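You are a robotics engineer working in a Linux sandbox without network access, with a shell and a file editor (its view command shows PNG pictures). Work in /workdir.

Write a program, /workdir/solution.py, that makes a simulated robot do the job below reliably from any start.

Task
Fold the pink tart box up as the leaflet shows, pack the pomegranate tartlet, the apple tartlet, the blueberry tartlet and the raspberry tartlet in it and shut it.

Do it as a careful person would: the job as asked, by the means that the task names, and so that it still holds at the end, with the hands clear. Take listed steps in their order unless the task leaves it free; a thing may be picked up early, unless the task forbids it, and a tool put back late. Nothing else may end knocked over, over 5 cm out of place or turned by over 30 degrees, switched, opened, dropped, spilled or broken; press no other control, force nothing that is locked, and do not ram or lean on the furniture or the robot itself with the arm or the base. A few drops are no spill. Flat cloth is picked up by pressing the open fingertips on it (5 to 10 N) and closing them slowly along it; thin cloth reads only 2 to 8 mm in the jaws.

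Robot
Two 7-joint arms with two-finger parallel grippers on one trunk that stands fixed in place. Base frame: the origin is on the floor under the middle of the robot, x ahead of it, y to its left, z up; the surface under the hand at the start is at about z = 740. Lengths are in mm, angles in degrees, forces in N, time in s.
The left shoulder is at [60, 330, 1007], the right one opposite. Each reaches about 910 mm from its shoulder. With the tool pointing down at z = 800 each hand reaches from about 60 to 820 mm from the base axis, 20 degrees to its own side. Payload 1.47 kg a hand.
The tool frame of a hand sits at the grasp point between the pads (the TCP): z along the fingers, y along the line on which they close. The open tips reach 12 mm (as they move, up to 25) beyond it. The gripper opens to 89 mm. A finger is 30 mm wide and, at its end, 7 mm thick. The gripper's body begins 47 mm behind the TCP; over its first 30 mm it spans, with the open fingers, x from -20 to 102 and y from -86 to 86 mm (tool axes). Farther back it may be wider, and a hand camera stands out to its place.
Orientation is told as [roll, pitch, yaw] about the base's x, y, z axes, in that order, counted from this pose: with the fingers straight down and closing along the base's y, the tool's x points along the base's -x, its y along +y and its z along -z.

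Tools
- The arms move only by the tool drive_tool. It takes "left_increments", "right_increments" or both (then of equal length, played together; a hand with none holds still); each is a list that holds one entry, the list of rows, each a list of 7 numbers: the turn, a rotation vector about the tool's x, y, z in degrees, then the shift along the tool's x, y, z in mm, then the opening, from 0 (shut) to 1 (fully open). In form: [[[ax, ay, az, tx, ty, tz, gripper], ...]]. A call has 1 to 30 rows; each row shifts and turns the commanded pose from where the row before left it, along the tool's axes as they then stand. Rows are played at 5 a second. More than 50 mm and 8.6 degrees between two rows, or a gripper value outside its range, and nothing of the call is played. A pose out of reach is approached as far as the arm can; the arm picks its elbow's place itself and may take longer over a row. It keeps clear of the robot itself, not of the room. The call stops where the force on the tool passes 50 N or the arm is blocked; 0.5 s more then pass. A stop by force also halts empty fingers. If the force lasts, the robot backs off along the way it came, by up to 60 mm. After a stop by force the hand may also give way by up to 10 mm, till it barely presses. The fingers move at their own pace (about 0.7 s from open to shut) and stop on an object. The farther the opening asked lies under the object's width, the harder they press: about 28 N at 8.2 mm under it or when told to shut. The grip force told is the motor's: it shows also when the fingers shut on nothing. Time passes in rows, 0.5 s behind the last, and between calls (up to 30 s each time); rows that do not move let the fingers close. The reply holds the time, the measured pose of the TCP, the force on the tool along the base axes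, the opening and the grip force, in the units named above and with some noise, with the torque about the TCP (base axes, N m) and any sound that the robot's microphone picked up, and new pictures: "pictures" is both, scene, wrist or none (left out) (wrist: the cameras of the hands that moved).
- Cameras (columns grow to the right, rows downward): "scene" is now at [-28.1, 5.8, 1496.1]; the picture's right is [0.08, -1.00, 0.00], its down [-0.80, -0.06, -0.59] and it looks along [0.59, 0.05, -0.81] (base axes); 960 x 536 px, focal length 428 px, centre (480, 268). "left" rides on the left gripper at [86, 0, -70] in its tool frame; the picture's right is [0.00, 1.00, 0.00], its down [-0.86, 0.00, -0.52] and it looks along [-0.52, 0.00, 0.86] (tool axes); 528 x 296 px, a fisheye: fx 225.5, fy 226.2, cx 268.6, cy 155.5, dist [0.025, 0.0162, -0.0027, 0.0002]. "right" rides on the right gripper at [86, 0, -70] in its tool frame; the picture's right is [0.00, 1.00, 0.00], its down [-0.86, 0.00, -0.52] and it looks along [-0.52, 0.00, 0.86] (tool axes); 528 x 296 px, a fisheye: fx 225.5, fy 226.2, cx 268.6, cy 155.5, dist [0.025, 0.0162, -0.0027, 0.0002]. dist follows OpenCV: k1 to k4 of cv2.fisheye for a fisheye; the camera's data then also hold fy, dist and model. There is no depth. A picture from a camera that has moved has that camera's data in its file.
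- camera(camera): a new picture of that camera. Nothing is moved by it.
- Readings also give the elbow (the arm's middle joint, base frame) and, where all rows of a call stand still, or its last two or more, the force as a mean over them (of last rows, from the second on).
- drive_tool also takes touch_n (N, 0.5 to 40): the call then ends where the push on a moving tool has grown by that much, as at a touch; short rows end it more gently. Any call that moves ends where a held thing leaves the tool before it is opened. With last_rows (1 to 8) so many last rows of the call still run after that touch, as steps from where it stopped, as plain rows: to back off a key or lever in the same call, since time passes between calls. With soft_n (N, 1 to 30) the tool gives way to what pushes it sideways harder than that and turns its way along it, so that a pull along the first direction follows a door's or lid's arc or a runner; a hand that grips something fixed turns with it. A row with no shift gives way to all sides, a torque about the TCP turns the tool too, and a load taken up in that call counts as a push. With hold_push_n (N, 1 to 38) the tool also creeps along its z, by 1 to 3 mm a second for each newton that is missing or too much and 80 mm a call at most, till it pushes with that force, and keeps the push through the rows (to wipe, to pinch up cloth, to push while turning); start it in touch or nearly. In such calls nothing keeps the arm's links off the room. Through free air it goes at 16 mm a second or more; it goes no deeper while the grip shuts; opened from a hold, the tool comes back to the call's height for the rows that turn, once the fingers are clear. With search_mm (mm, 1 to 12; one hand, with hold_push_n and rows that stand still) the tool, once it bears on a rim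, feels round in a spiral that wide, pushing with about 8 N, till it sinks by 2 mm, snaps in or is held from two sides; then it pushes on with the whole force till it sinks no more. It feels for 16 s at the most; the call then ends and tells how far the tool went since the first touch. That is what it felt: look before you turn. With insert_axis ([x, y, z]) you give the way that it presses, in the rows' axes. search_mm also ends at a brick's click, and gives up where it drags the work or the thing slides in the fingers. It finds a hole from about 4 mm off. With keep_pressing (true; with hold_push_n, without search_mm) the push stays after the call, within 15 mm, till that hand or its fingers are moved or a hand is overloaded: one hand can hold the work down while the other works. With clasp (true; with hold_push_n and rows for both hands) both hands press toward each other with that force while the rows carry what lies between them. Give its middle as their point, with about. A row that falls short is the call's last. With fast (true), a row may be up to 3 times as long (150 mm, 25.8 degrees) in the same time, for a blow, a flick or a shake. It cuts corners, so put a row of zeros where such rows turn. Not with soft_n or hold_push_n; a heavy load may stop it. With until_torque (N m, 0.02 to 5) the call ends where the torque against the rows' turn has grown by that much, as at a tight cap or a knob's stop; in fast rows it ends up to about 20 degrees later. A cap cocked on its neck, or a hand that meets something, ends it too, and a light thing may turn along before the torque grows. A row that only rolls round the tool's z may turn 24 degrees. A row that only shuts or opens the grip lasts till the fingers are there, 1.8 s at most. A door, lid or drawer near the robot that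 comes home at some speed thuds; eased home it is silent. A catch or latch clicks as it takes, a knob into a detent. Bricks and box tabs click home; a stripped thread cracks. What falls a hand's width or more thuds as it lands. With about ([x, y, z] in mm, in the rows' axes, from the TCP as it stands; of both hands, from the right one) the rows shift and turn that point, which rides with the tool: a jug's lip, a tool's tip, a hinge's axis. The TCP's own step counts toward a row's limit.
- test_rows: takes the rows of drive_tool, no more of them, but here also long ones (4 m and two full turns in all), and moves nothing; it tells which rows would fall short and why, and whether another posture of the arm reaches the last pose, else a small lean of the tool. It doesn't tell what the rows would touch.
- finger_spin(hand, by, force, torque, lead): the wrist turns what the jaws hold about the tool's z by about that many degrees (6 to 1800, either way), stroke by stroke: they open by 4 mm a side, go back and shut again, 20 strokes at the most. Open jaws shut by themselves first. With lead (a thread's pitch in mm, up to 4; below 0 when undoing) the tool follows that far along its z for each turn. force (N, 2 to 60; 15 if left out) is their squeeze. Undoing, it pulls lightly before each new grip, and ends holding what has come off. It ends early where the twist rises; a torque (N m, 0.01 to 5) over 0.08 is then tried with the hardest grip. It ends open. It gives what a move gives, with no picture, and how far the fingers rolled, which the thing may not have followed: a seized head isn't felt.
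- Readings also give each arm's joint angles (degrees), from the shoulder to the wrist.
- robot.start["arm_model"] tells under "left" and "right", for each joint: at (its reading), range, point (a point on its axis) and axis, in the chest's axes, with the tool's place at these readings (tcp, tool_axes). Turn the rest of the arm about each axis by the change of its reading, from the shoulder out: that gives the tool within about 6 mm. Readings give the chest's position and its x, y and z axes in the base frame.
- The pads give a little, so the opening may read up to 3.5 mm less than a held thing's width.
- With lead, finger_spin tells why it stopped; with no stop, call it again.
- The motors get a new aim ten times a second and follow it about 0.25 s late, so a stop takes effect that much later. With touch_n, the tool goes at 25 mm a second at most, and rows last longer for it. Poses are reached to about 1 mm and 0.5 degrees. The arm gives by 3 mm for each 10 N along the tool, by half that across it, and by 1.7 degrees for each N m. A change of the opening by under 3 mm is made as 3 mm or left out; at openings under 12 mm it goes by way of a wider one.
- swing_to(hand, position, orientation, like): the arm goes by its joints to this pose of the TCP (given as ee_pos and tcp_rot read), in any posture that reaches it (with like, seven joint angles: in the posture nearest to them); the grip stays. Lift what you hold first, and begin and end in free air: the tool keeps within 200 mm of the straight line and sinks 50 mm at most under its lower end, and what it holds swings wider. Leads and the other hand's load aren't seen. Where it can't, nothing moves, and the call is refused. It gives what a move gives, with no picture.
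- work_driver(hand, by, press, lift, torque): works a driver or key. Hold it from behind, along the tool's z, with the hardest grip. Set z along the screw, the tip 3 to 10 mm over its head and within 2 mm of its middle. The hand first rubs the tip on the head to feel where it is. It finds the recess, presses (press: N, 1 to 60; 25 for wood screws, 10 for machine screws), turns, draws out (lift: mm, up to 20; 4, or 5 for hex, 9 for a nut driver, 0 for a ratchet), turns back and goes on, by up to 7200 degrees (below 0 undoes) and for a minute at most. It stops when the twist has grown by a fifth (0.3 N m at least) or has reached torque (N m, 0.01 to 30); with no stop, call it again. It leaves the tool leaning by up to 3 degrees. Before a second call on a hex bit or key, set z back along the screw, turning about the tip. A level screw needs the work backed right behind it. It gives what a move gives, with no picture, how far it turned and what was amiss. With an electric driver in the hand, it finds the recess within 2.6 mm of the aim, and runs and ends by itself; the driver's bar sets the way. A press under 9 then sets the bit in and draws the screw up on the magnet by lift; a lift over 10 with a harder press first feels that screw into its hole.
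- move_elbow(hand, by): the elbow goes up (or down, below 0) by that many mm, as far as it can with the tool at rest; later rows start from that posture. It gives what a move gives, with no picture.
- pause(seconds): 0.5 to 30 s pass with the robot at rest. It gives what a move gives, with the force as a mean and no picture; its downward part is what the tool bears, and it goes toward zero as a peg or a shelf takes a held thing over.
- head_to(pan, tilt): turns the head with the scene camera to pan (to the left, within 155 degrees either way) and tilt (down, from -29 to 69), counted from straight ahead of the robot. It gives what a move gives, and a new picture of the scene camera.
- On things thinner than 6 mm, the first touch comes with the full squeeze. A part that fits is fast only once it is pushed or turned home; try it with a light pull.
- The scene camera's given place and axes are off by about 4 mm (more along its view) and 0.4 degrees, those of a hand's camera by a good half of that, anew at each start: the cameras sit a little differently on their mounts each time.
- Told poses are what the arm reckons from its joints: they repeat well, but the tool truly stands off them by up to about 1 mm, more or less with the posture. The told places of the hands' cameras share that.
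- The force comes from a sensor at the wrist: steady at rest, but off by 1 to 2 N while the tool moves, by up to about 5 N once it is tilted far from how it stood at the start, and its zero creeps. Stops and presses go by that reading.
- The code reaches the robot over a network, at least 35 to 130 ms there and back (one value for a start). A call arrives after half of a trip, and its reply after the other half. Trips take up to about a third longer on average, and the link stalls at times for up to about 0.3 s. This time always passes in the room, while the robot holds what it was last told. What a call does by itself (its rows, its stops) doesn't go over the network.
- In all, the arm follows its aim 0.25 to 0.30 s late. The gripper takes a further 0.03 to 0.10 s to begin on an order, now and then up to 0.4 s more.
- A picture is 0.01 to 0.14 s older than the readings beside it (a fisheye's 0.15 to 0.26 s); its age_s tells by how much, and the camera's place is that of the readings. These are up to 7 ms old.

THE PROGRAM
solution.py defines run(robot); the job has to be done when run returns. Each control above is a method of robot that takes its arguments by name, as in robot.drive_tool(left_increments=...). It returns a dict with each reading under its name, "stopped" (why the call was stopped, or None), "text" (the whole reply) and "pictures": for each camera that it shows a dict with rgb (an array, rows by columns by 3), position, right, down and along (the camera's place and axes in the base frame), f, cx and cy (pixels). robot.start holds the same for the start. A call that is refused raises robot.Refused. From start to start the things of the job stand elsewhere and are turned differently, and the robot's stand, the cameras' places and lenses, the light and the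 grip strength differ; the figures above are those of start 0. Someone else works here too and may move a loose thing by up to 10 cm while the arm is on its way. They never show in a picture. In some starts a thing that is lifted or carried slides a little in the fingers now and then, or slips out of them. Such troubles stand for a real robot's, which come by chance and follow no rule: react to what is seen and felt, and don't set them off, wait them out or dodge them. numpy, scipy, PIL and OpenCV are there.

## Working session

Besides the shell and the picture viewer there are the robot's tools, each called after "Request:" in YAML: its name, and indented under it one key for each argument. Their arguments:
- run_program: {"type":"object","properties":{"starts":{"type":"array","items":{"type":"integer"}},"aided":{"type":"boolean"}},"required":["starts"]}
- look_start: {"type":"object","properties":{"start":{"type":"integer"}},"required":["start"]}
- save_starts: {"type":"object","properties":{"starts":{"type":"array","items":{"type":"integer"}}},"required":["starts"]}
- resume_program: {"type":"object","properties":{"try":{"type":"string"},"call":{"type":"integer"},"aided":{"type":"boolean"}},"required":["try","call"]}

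Start 0 reads:
clock: 0.0
left_ee_pos: [431.6, 167.4, 1025.6]
left_tcp_rot: [0.0, 0.0, 0.0]
left_ft_force: [0.0, 0.0, 0.0]
left_moment: [0.0, 0.0, 0.0]
left_opening: 88.9
left_finger_force: 0.0
left_joint angles: [39.4, -14.6, -14.1, 122.0, -3.7, 72.1, -153.1]
left_elbow: [49.0, 354.9, 1303.1]
right_ee_pos: [415.3, -204.3, 1057.7]
right_tcp_rot: [0.0, 0.0, 0.0]
right_ft_force: [0.0, 0.0, 0.0]
right_moment: [0.0, 0.0, 0.0]
right_opening: 88.9
right_finger_force: 0.0
right_joint angles: [80.2, -32.4, -46.6, 120.8, -23.1, 83.3, -138.8]
right_elbow: [76.2, -461.1, 1274.1]
chest position: [-0.1, 0.1, 1007.2]
chest axes: [[1.0, 0.0004, 0.0], [-0.0004, 1.0, 0.0], [0.0, 0.0, 1.0]]
head pan, tilt: [4.6, 53.8]
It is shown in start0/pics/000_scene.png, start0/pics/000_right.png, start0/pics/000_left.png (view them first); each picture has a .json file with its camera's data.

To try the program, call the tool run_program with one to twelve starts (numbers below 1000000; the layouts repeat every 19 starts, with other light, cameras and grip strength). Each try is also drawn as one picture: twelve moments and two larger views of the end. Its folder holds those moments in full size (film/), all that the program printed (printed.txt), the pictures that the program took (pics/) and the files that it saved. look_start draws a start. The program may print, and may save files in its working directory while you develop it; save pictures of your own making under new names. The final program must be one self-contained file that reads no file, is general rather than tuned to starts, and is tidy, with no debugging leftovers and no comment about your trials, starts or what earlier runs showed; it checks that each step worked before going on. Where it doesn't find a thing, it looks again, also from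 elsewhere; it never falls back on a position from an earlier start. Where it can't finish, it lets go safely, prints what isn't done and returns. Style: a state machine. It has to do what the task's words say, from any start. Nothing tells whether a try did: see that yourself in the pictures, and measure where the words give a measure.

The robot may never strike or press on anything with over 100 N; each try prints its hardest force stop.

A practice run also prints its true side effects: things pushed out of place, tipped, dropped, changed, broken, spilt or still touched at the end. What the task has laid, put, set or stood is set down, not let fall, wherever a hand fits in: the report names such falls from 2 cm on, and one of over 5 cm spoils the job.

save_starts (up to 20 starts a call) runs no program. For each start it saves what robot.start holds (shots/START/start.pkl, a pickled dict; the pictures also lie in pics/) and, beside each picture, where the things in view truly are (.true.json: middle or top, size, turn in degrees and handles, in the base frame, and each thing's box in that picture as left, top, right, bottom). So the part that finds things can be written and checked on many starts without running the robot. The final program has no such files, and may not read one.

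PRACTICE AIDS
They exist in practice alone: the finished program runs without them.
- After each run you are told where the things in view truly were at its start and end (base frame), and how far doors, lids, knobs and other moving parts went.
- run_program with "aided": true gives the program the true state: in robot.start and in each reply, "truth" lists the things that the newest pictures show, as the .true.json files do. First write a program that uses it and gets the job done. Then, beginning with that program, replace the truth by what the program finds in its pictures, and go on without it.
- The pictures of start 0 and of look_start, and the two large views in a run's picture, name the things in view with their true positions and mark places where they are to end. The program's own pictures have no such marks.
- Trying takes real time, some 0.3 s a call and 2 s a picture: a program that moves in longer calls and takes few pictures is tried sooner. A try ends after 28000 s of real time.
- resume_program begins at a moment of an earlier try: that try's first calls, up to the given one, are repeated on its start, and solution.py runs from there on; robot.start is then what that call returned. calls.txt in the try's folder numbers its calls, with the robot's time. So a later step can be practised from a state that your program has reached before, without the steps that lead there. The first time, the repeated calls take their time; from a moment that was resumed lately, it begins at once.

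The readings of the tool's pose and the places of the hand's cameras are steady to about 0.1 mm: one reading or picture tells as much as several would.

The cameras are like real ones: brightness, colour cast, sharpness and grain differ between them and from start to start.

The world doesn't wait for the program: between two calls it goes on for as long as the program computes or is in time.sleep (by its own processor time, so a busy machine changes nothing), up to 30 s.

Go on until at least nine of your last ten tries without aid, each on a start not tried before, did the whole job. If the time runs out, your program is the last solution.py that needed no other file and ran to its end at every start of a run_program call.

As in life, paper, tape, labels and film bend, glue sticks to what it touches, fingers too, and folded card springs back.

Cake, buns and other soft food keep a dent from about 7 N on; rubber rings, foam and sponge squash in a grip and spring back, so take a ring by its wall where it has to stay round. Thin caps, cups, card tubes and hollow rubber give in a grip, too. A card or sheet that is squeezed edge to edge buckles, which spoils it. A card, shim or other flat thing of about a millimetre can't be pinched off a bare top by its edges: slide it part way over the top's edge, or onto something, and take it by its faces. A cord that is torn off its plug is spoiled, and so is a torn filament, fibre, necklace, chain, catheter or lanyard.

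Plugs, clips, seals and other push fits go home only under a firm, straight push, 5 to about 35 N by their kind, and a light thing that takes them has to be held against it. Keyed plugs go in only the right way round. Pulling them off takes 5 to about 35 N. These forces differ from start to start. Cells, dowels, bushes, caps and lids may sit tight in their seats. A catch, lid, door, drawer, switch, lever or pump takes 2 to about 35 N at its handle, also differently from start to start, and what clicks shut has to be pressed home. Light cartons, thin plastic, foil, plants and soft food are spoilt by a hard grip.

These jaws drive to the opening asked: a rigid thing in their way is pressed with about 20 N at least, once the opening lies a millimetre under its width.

```bash
cd /workdir; ls -laR . | head -50; cat start0/pics/*.json; nproc; free -g; python3 -c "import cv2, numpy, scipy; print(cv2.__version__, numpy.__version__, scipy.__version__)"
```

```text
.:
total 16
drwxr-xr-x  4 agent agent 4096 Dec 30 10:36 .
drwxr-xr-x 22 root  root  4096 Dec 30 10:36 ..
drwxr-xr-x  2 agent agent 4096 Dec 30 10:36 pics
drwxr-xr-x  3 agent agent 4096 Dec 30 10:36 start0

./pics:
total 8
drwxr-xr-x 2 agent agent 4096 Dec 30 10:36 .
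drwxr-xr-x 4 agent agent 4096 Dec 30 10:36 ..

./start0:
total 12
drwxr-xr-x 3 agent agent 4096 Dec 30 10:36 .
drwxr-xr-x 4 agent agent 4096 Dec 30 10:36 ..
drwxr-xr-x 2 agent agent 4096 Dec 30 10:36 pics

./start0/pics:
total 1140
drwxr-xr-x 2 agent agent   4096 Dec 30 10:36 .
drwxr-xr-x 3 agent agent   4096 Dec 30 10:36 ..
-rw-r--r-- 1 agent agent    270 Jan  1  1970 000_left.json
-rw-r--r-- 1 agent agent 210585 Jan  1  1970 000_left.png
-rw-r--r-- 1 agent agent    271 Jan  1  1970 000_right.json
-rw-r--r-- 1 agent agent 225056 Jan  1  1970 000_right.png
-rw-r--r-- 1 agent agent    193 Jan  1  1970 000_scene.json
-rw-r--r-- 1 agent agent 706575 Jan  1  1970 000_scene.png
{"position": [346.2, 167.5, 1095.1], "right": [-0.0017, 1.0, -0.0012], "down": [0.8559, 0.0021, 0.5172], "along": [0.5172, -0.0002, -0.8559], "f": 225.5, "cx": 268.6, "cy": 155.5, "fy": 226.2, "dist": [0.025, 0.0162, -0.0027, 0.0002], "model": "fisheye", "age_s": 0.178}{"position": [330.6, -204.6, 1127.9], "right": [-0.0014, 1.0, -0.0012], "down": [0.8565, 0.0018, 0.5162], "along": [0.5162, -0.0003, -0.8565], "f": 225.5, "cx": 268.6, "cy": 155.5, "fy": 226.2, "dist": [0.025, 0.0162, -0.0027, 0.0002], "model": "fisheye", "age_s": 0.172}{"position": [-28.1, 5.8, 1496.1], "right": [0.0797, -0.9968, 0.0], "down": [-0.8042, -0.0643, -0.5908], "along": [0.589, 0.0471, -0.8068], "f": 428.1, "cx": 480.0, "cy": 268.0, "age_s": 0.022}2
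               total        used        free      shared  buff/cache   available
Mem:               3           0           3           0           0           3
Swap:              0           0           0
4.12.0 2.3.5 1.16.1
```

View /workdir/start0/pics/000_scene.png

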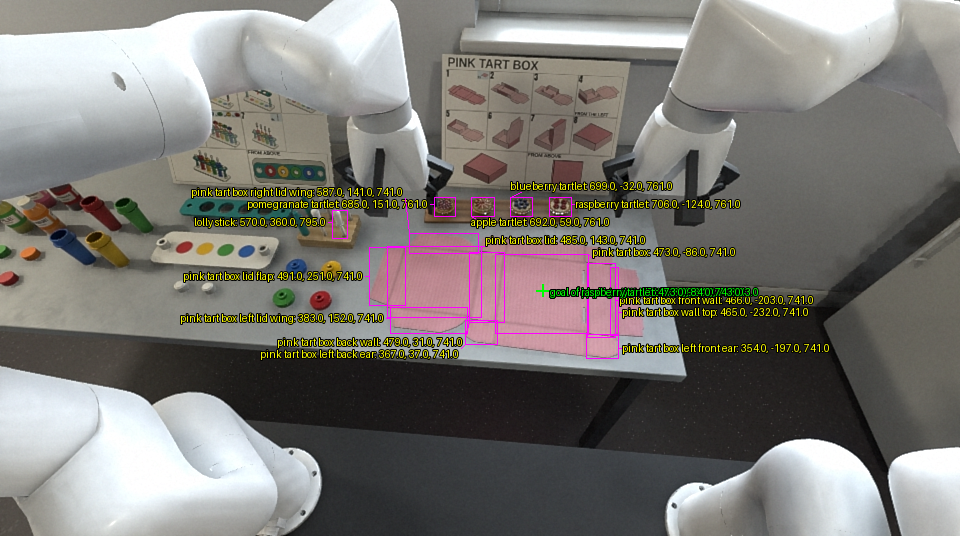

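View /workdir/start0/pics/000_right.png

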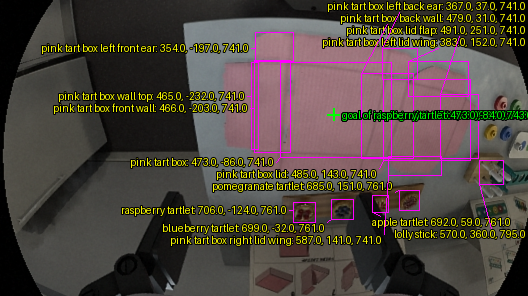

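View /workdir/start0/pics/000_left.png

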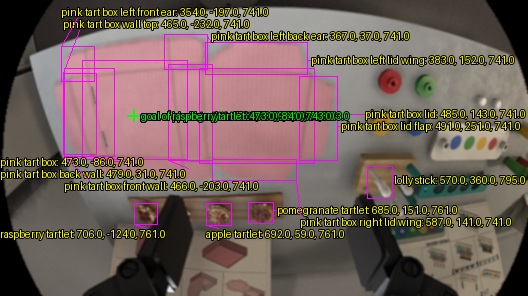

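Request:
save_starts:
  starts: [0,1,2,3,4,5,6,7,8,9,10,11,12,13,14,15,16,17,18]

```text
shots/0: start.pkl, pics/000_scene.true.json, pics/000_right.true.json, pics/000_left.true.json
shots/1: start.pkl, pics/000_scene.true.json, pics/000_right.true.json, pics/000_left.true.json
shots/2: start.pkl, pics/000_scene.true.json, pics/000_right.true.json, pics/000_left.true.json
shots/3: start.pkl, pics/000_scene.true.json, pics/000_right.true.json, pics/000_left.true.json
shots/4: start.pkl, pics/000_scene.true.json, pics/000_right.true.json, pics/000_left.true.json
shots/5: start.pkl, pics/000_scene.true.json, pics/000_right.true.json, pics/000_left.true.json
shots/6: start.pkl, pics/000_scene.true.json, pics/000_right.true.json, pics/000_left.true.json
shots/7: start.pkl, pics/000_scene.true.json, pics/000_right.true.json, pics/000_left.true.json
shots/8: start.pkl, pics/000_scene.true.json, pics/000_right.true.json, pics/000_left.true.json
shots/9: start.pkl, pics/000_scene.true.json, pics/000_right.true.json, pics/000_left.true.json
shots/10: start.pkl, pics/000_scene.true.json, pics/000_right.true.json, pics/000_left.true.json
shots/11: start.pkl, pics/000_scene.true.json, pics/000_right.true.json, pics/000_left.true.json
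shots/12: start.pkl, pics/000_scene.true.json, pics/000_right.true.json, pics/000_left.true.json
shots/13: start.pkl, pics/000_scene.true.json, pics/000_right.true.json, pics/000_left.true.json
shots/14: start.pkl, pics/000_scene.true.json, pics/000_right.true.json, pics/000_left.true.json
shots/15: start.pkl, pics/000_scene.true.json, pics/000_right.true.json, pics/000_left.true.json
shots/16: start.pkl, pics/000_scene.true.json, pics/000_right.true.json, pics/000_left.true.json
shots/17: start.pkl, pics/000_scene.true.json, pics/000_right.true.json, pics/000_left.true.json
shots/18: start.pkl, pics/000_scene.true.json, pics/000_right.true.json, pics/000_left.true.json
```

```bash
cd /workdir; ls -R shots | head -30; cat shots/0/pics/*scene*.true.json
```

```text
shots:
0
1
10
11
12
13
14
15
16
17
18
2
3
4
5
6
7
8
9

shots/0:
pics
start.pkl

shots/0/pics:
000_left.json
000_left.png
000_left.true.json
000_right.json
{"time_s": 0.0, "things": [{"name": "pink tart box", "centre": [473.0, -86.0, 741.0], "size": [173.0, 183.0, 3.0], "yaw": -3.0, "tilt": 0, "foot_top_z": [740.0, 743.0], "box": [495, 254, 588, 333]}, {"name": "pomegranate tartlet", "centre": [685.0, 151.0, 761.0], "size": [54.0, 54.0, 27.0], "yaw": -86.0, "tilt": 0, "foot_top_z": [748.0, 775.0], "box": [434, 197, 455, 216]}, {"name": "pink tart box inside", "top": [473.0, -84.0, 743.0], "size": [146.0, 146.0], "yaw": -3.0}, {"name": "apple tartlet", "centre": [692.0, 59.0, 761.0], "size": [54.0, 54.0, 27.0], "yaw": -46.0, "tilt": 0, "foot_top_z": [748.0, 775.0], "box": [471, 197, 494, 216]}, {"name": "blueberry tartlet", "centre": [699.0, -32.0, 761.0], "size": [54.0, 54.0, 27.0], "yaw": -6.0, "tilt": 0, "foot_top_z": [748.0, 775.0], "box": [510, 197, 532, 216]}, {"name": "raspberry tartlet", "centre": [706.0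, -124.0, 761.0], "size": [54.0, 54.0, 27.0], "yaw": 34.0, "tilt": 0, "foot_top_z": [748.0, 775.0], "box": [549, 197, 571, 216]}, {"name": "pink tart box left lid wing", "centre": [383.0, 152.0, 741.0], "handles": [[369.0, 165.0, 741.0]], "moves": "turns", "axis": [0.05, 1.0, 0.0], "pivot": [403.0, 148.0, 741.0], "now": 0.0, "shut_open": [90.0, 0.0], "box": [390, 307, 467, 333]}, {"name": "pink tart box lid", "centre": [485.0, 143.0, 741.0], "moves": "turns", "axis": [1.0, -0.05, 0.0], "pivot": [480.0, 57.0, 741.0], "now": 0.0, "shut_open": [90.0, 0.0], "box": [387, 246, 481, 317]}, {"name": "pink tart box lid flap", "centre": [491.0, 251.0, 741.0], "handles": [[492.0, 264.0, 741.0]], "moves": "turns", "axis": [1.0, -0.05, 0.0], "pivot": [490.0, 229.0, 741.0], "now": 0.0, "shut_open": [90.0, 0.0], "box": [369, 247, 405, 305]}, {"name": "pink tart box back wall", "centre": [479.0, 31.0, 741.0], "moves": "turns", "axis": [1.0, -0.05, 0.0], "pivot": [478.0, 6.0, 741.0], "now": -0.0, "shut_open": [90.0, 0.0], "box": [469, 252, 504, 322]}, {"name": "pink tart box left back ear", "centre": [367.0, 37.0, 741.0], "handles": [[378.0, 58.0, 741.0]], "moves": "turns", "axis": [1.0, -0.05, 0.0], "pivot": [365.0, 9.0, 741.0], "now": 0.0, "shut_open": [90.0, 0.0], "box": [465, 320, 497, 344]}, {"name": "lolly stick", "centre": [570.0, 360.0, 795.0], "size": [18.0, 18.0, 102.0], "yaw": -90.0, "tilt": 0, "foot_top_z": [744.0, 846.0], "box": [332, 210, 347, 238]}, {"name": "pink tart box front wall", "centre": [466.0, -203.0, 741.0], "moves": "turns", "axis": [-1.0, 0.05, 0.0], "pivot": [468.0, -177.0, 741.0], "now": -0.0, "shut_open": [90.0, 0.0], "box": [587, 263, 615, 337]}, {"name": "pink tart box wall top", "centre": [465.0, -232.0, 741.0], "moves": "turns", "axis": [-1.0, 0.05, 0.0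], "pivot": [465.0, -228.0, 741.0], "now": -0.0, "shut_open": [90.0, 0.0], "box": [610, 267, 618, 335]}, {"name": "pink tart box left front ear", "centre": [354.0, -197.0, 741.0], "handles": [[363.0, -220.0, 741.0]], "moves": "turns", "axis": [-1.0, 0.05, 0.0], "pivot": [355.0, -168.0, 741.0], "now": -0.0, "shut_open": [90.0, 0.0], "box": [586, 334, 618, 358]}, {"name": "pink tart box right lid wing", "centre": [587.0, 141.0, 741.0], "handles": [[603.0, 152.0, 741.0]], "moves": "turns", "axis": [-0.05, -1.0, 0.0], "pivot": [567.0, 139.0, 741.0], "now": 0.0, "shut_open": [90.0, 0.0], "box": [409, 233, 478, 253]}]}
```

```bash
cd /workdir; python3 -c "
import json
for s in [0]:
  seen={}
  for c in ['scene','left','right']:
    for t in json.load(open(f'shots/{s}/pics/000_{c}.true.json'))['things']:
      t.pop('box',None); seen[t['name']]=t
  for k,t in seen.items(): print(t)
for s in range(19):
  seen={}
  for c in ['scene','left','right']:
    for t in json.load(open(f'shots/{s}/pics/000_{c}.true.json'))['things']:
      seen[t['name']]=t
  b=seen['pink tart box']
  print(s,b['centre'],b['size'],b['yaw'], 'lid',seen.get('pink tart box lid',{}).get('centre'), [ (k[:4],t['centre'],t['size'][0]) for k,t in seen.items() if 'tartlet' in k], [k for k in seen if 'tart' not in k])
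"

```

```text
{'name': 'pink tart box', 'centre': [473.0, -86.0, 741.0], 'size': [173.0, 183.0, 3.0], 'yaw': -3.0, 'tilt': 0, 'foot_top_z': [740.0, 743.0]}
{'name': 'pomegranate tartlet', 'centre': [685.0, 151.0, 761.0], 'size': [54.0, 54.0, 27.0], 'yaw': -86.0, 'tilt': 0, 'foot_top_z': [748.0, 775.0]}
{'name': 'pink tart box inside', 'top': [473.0, -84.0, 743.0], 'size': [146.0, 146.0], 'yaw': -3.0}
{'name': 'apple tartlet', 'centre': [692.0, 59.0, 761.0], 'size': [54.0, 54.0, 27.0], 'yaw': -46.0, 'tilt': 0, 'foot_top_z': [748.0, 775.0]}
{'name': 'blueberry tartlet', 'centre': [699.0, -32.0, 761.0], 'size': [54.0, 54.0, 27.0], 'yaw': -6.0, 'tilt': 0, 'foot_top_z': [748.0, 775.0]}
{'name': 'raspberry tartlet', 'centre': [706.0, -124.0, 761.0], 'size': [54.0, 54.0, 27.0], 'yaw': 34.0, 'tilt': 0, 'foot_top_z': [748.0, 775.0]}
{'name': 'pink tart box left lid wing', 'centre': [383.0, 152.0, 741.0], 'handles': [[369.0, 165.0, 741.0]], 'moves': 'turns', 'axis': [0.05, 1.0, 0.0], 'pivot': [403.0, 148.0, 741.0], 'now': 0.0, 'shut_open': [90.0, 0.0]}
{'name': 'pink tart box lid', 'centre': [485.0, 143.0, 741.0], 'moves': 'turns', 'axis': [1.0, -0.05, 0.0], 'pivot': [480.0, 57.0, 741.0], 'now': 0.0, 'shut_open': [90.0, 0.0]}
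{'name': 'pink tart box lid flap', 'centre': [491.0, 251.0, 741.0], 'handles': [[492.0, 264.0, 741.0]], 'moves': 'turns', 'axis': [1.0, -0.05, 0.0], 'pivot': [490.0, 229.0, 741.0], 'now': 0.0, 'shut_open': [90.0, 0.0]}
{'name': 'pink tart box back wall', 'centre': [479.0, 31.0, 741.0], 'moves': 'turns', 'axis': [1.0, -0.05, 0.0], 'pivot': [478.0, 6.0, 741.0], 'now': -0.0, 'shut_open': [90.0, 0.0]}
{'name': 'pink tart box left back ear', 'centre': [367.0, 37.0, 741.0], 'handles': [[378.0, 58.0, 741.0]], 'moves': 'turns', 'axis': [1.0, -0.05, 0.0], 'pivot': [365.0, 9.0, 741.0], 'now': 0.0, 'shut_open': [90.0, 0.0]}
{'name': 'lolly stick', 'centre': [570.0, 360.0, 795.0], 'size': [18.0, 18.0, 102.0], 'yaw': -90.0, 'tilt': 0, 'foot_top_z': [744.0, 846.0]}
{'name': 'pink tart box front wall', 'centre': [466.0, -203.0, 741.0], 'moves': 'turns', 'axis': [-1.0, 0.05, 0.0], 'pivot': [468.0, -177.0, 741.0], 'now': -0.0, 'shut_open': [90.0, 0.0]}
{'name': 'pink tart box wall top', 'centre': [465.0, -232.0, 741.0], 'moves': 'turns', 'axis': [-1.0, 0.05, 0.0], 'pivot': [465.0, -228.0, 741.0], 'now': -0.0, 'shut_open': [90.0, 0.0]}
{'name': 'pink tart box left front ear', 'centre': [354.0, -197.0, 741.0], 'handles': [[363.0, -220.0, 741.0]], 'moves': 'turns', 'axis': [-1.0, 0.05, 0.0], 'pivot': [355.0, -168.0, 741.0], 'now': -0.0, 'shut_open': [90.0, 0.0]}
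{'name': 'pink tart box right lid wing', 'centre': [587.0, 141.0, 741.0], 'handles': [[603.0, 152.0, 741.0]], 'moves': 'turns', 'axis': [-0.05, -1.0, 0.0], 'pivot': [567.0, 139.0, 741.0], 'now': 0.0, 'shut_open': [90.0, 0.0]}
0 [473.0, -86.0, 741.0] [173.0, 183.0, 3.0] -3.0 lid [485.0, 143.0, 741.0] [('pome', [685.0, 151.0, 761.0], 54.0), ('appl', [692.0, 59.0, 761.0], 54.0), ('blue', [699.0, -32.0, 761.0], 54.0), ('rasp', [706.0, -124.0, 761.0], 54.0)] ['lolly stick']
1 [458.0, -23.0, 741.0] [173.0, 183.0, 3.0] -7.0 lid [485.0, 205.0, 741.0] [('pome', [687.0, 161.0, 761.0], 54.0), ('appl', [683.0, 69.0, 761.0], 54.0), ('blue', [680.0, -23.0, 761.0], 54.0), ('rasp', [676.0, -115.0, 761.0], 54.0)] []
2 [455.0, -11.0, 741.0] [173.0, 183.0, 3.0] 14.0 lid [398.0, 211.0, 741.0] [('pome', [688.0, 68.0, 761.0], 54.0), ('appl', [683.0, -24.0, 761.0], 54.0), ('blue', [678.0, -115.0, 761.0], 54.0), ('rasp', [673.0, -207.0, 761.0], 54.0)] []
3 [475.0, -59.0, 741.0] [173.0, 183.0, 3.0] 24.0 lid [383.0, 152.0, 741.0] [('pome', [678.0, 7.0, 761.0], 54.0), ('appl', [685.0, -84.0, 761.0], 54.0), ('blue', [693.0, -176.0, 761.0], 54.0), ('rasp', [700.0, -268.0, 761.0], 54.0)] []
4 [450.0, 39.0, 741.0] [173.0, 183.0, 3.0] 2.0 lid [442.0, 268.0, 741.0] [('pome', [692.0, 3.0, 761.0], 54.0), ('appl', [691.0, 95.0, 761.0], 54.0), ('blue', [689.0, 187.0, 761.0], 54.0), ('rasp', [688.0, 279.0, 761.0], 54.0)] []
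5 [338.0, 87.0, 741.0] [173.0, 183.0, 3.0] 3.0 lid [327.0, 316.0, 741.0] [('pome', [570.0, 182.0, 761.0], 54.0), ('appl', [570.0, 90.0, 761.0], 54.0), ('blue', [569.0, -2.0, 761.0], 54.0), ('rasp', [568.0, -94.0, 761.0], 54.0)] []
6 [427.0, -1.0, 741.0] [173.0, 183.0, 3.0] 17.0 lid [359.0, 218.0, 741.0] [('pome', [642.0, 79.0, 761.0], 54.0), ('appl', [644.0, -13.0, 761.0], 54.0), ('blue', [647.0, -105.0, 761.0], 54.0), ('rasp', [650.0, -197.0, 761.0], 54.0)] []
7 [409.0, -185.0, 741.0] [173.0, 183.0, 3.0] -5.0 lid [430.0, 43.0, 741.0] [('pome', [598.0, -9.0, 761.0], 54.0), ('appl', [592.0, -100.0, 761.0], 54.0), ('blue', [587.0, -192.0, 761.0], 54.0), ('rasp', [581.0, -284.0, 761.0], 54.0)] ['lolly stick']
8 [439.0, -79.0, 741.0] [173.0, 183.0, 3.0] 7.0 lid [410.0, 149.0, 741.0] [('pome', [702.0, 118.0, 761.0], 54.0), ('appl', [703.0, 26.0, 761.0], 54.0), ('blue', [703.0, -66.0, 761.0], 54.0), ('rasp', [704.0, -158.0, 761.0], 54.0)] []
9 [436.0, 30.0, 741.0] [173.0, 183.0, 3.0] -11.0 lid [480.0, 255.0, 741.0] [('pome', [655.0, 122.0, 761.0], 54.0), ('appl', [650.0, 30.0, 761.0], 54.0), ('blue', [646.0, -62.0, 761.0], 54.0), ('rasp', [641.0, -154.0, 761.0], 54.0)] []
10 [529.0, -48.0, 741.0] [173.0, 183.0, 3.0] 20.0 lid [451.0, 167.0, 741.0] [('pome', [737.0, 210.0, 761.0], 54.0), ('appl', [744.0, 118.0, 761.0], 54.0), ('blue', [750.0, 26.0, 761.0], 54.0), ('rasp', [756.0, -66.0, 761.0], 54.0)] []
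11 [453.0, -51.0, 741.0] [173.0, 183.0, 3.0] 30.0 lid [339.0, 148.0, 741.0] [('pome', [679.0, 264.0, 761.0], 54.0), ('appl', [683.0, 172.0, 761.0], 54.0), ('blue', [687.0, 80.0, 761.0], 54.0), ('rasp', [692.0, -12.0, 761.0], 54.0)] []
12 [363.0, -140.0, 741.0] [173.0, 183.0, 3.0] 0.0 lid [363.0, 89.0, 741.0] [('pome', [599.0, 0.0, 761.0], 54.0), ('appl', [598.0, -92.0, 761.0], 54.0), ('blue', [596.0, -184.0, 761.0], 54.0), ('rasp', [595.0, -276.0, 761.0], 54.0)] []
13 [440.0, -36.0, 741.0] [173.0, 183.0, 3.0] 17.0 lid [372.0, 183.0, 741.0] [('pome', [687.0, 85.0, 761.0], 54.0), ('appl', [684.0, -7.0, 761.0], 54.0), ('blue', [681.0, -99.0, 761.0], 54.0), ('rasp', [677.0, -191.0, 761.0], 54.0)] []
14 [477.0, -178.0, 741.0] [173.0, 183.0, 3.0] 18.0 lid [405.0, 40.0, 741.0] [('pome', [677.0, 59.0, 761.0], 54.0), ('appl', [684.0, -33.0, 761.0], 54.0), ('blue', [691.0, -125.0, 761.0], 54.0), ('rasp', [698.0, -216.0, 761.0], 54.0)] []
15 [397.0, -37.0, 741.0] [173.0, 183.0, 3.0] -1.0 lid None [('pome', [595.0, 287.0, 761.0], 54.0), ('appl', [591.0, 195.0, 761.0], 54.0), ('blue', [587.0, 103.0, 761.0], 54.0), ('rasp', [582.0, 11.0, 761.0], 54.0)] ['lolly stick', 'drying block']
16 [402.0, 68.0, 741.0] [173.0, 183.0, 3.0] 19.0 lid [326.0, 285.0, 741.0] [('pome', [631.0, 134.0, 761.0], 54.0), ('appl', [630.0, 42.0, 761.0], 54.0), ('blue', [630.0, -50.0, 761.0], 54.0), ('rasp', [629.0, -142.0, 761.0], 54.0)] []
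17 [345.0, -110.0, 741.0] [173.0, 183.0, 3.0] 7.0 lid [317.0, 118.0, 741.0] [('pome', [600.0, 51.0, 761.0], 54.0), ('appl', [602.0, -41.0, 761.0], 54.0), ('blue', [604.0, -133.0, 761.0], 54.0), ('rasp', [606.0, -225.0, 761.0], 54.0)] ['lolly stick']
18 [391.0, -182.0, 741.0] [173.0, 183.0, 3.0] 17.0 lid None [('pome', [597.0, 235.0, 761.0], 54.0), ('appl', [597.0, 143.0, 761.0], 54.0), ('blue', [598.0, 51.0, 761.0], 54.0), ('rasp', [599.0, -41.0, 761.0], 54.0)] ['lolly stick', 'yellow mould lid']
```

```bash
cd /workdir; mkdir -p v; python3 -c "
import cv2, numpy as np
ims=[cv2.imread(f'shots/{s}/pics/000_scene.png') for s in range(19)]
ims=[cv2.resize(i,(640,357),interpolation=cv2.INTER_AREA) for i in ims]
ims.append(ims[0]*0)
for k in range(2):
  sub=ims[k*9:(k+1)*9]
  cv2.imwrite(f'v/all{k}.png',np.vstack([np.hstack(sub[r*3:r*3+3]) for r in range(3)]))
i=cv2.imread('shots/0/pics/000_scene.png')
cv2.imwrite('v/leaf.png',cv2.resize(i[45:200,430:640],None,fx=6,fy=6,interpolation=cv2.INTER_CUBIC))
"
```

```text
(no output)
```

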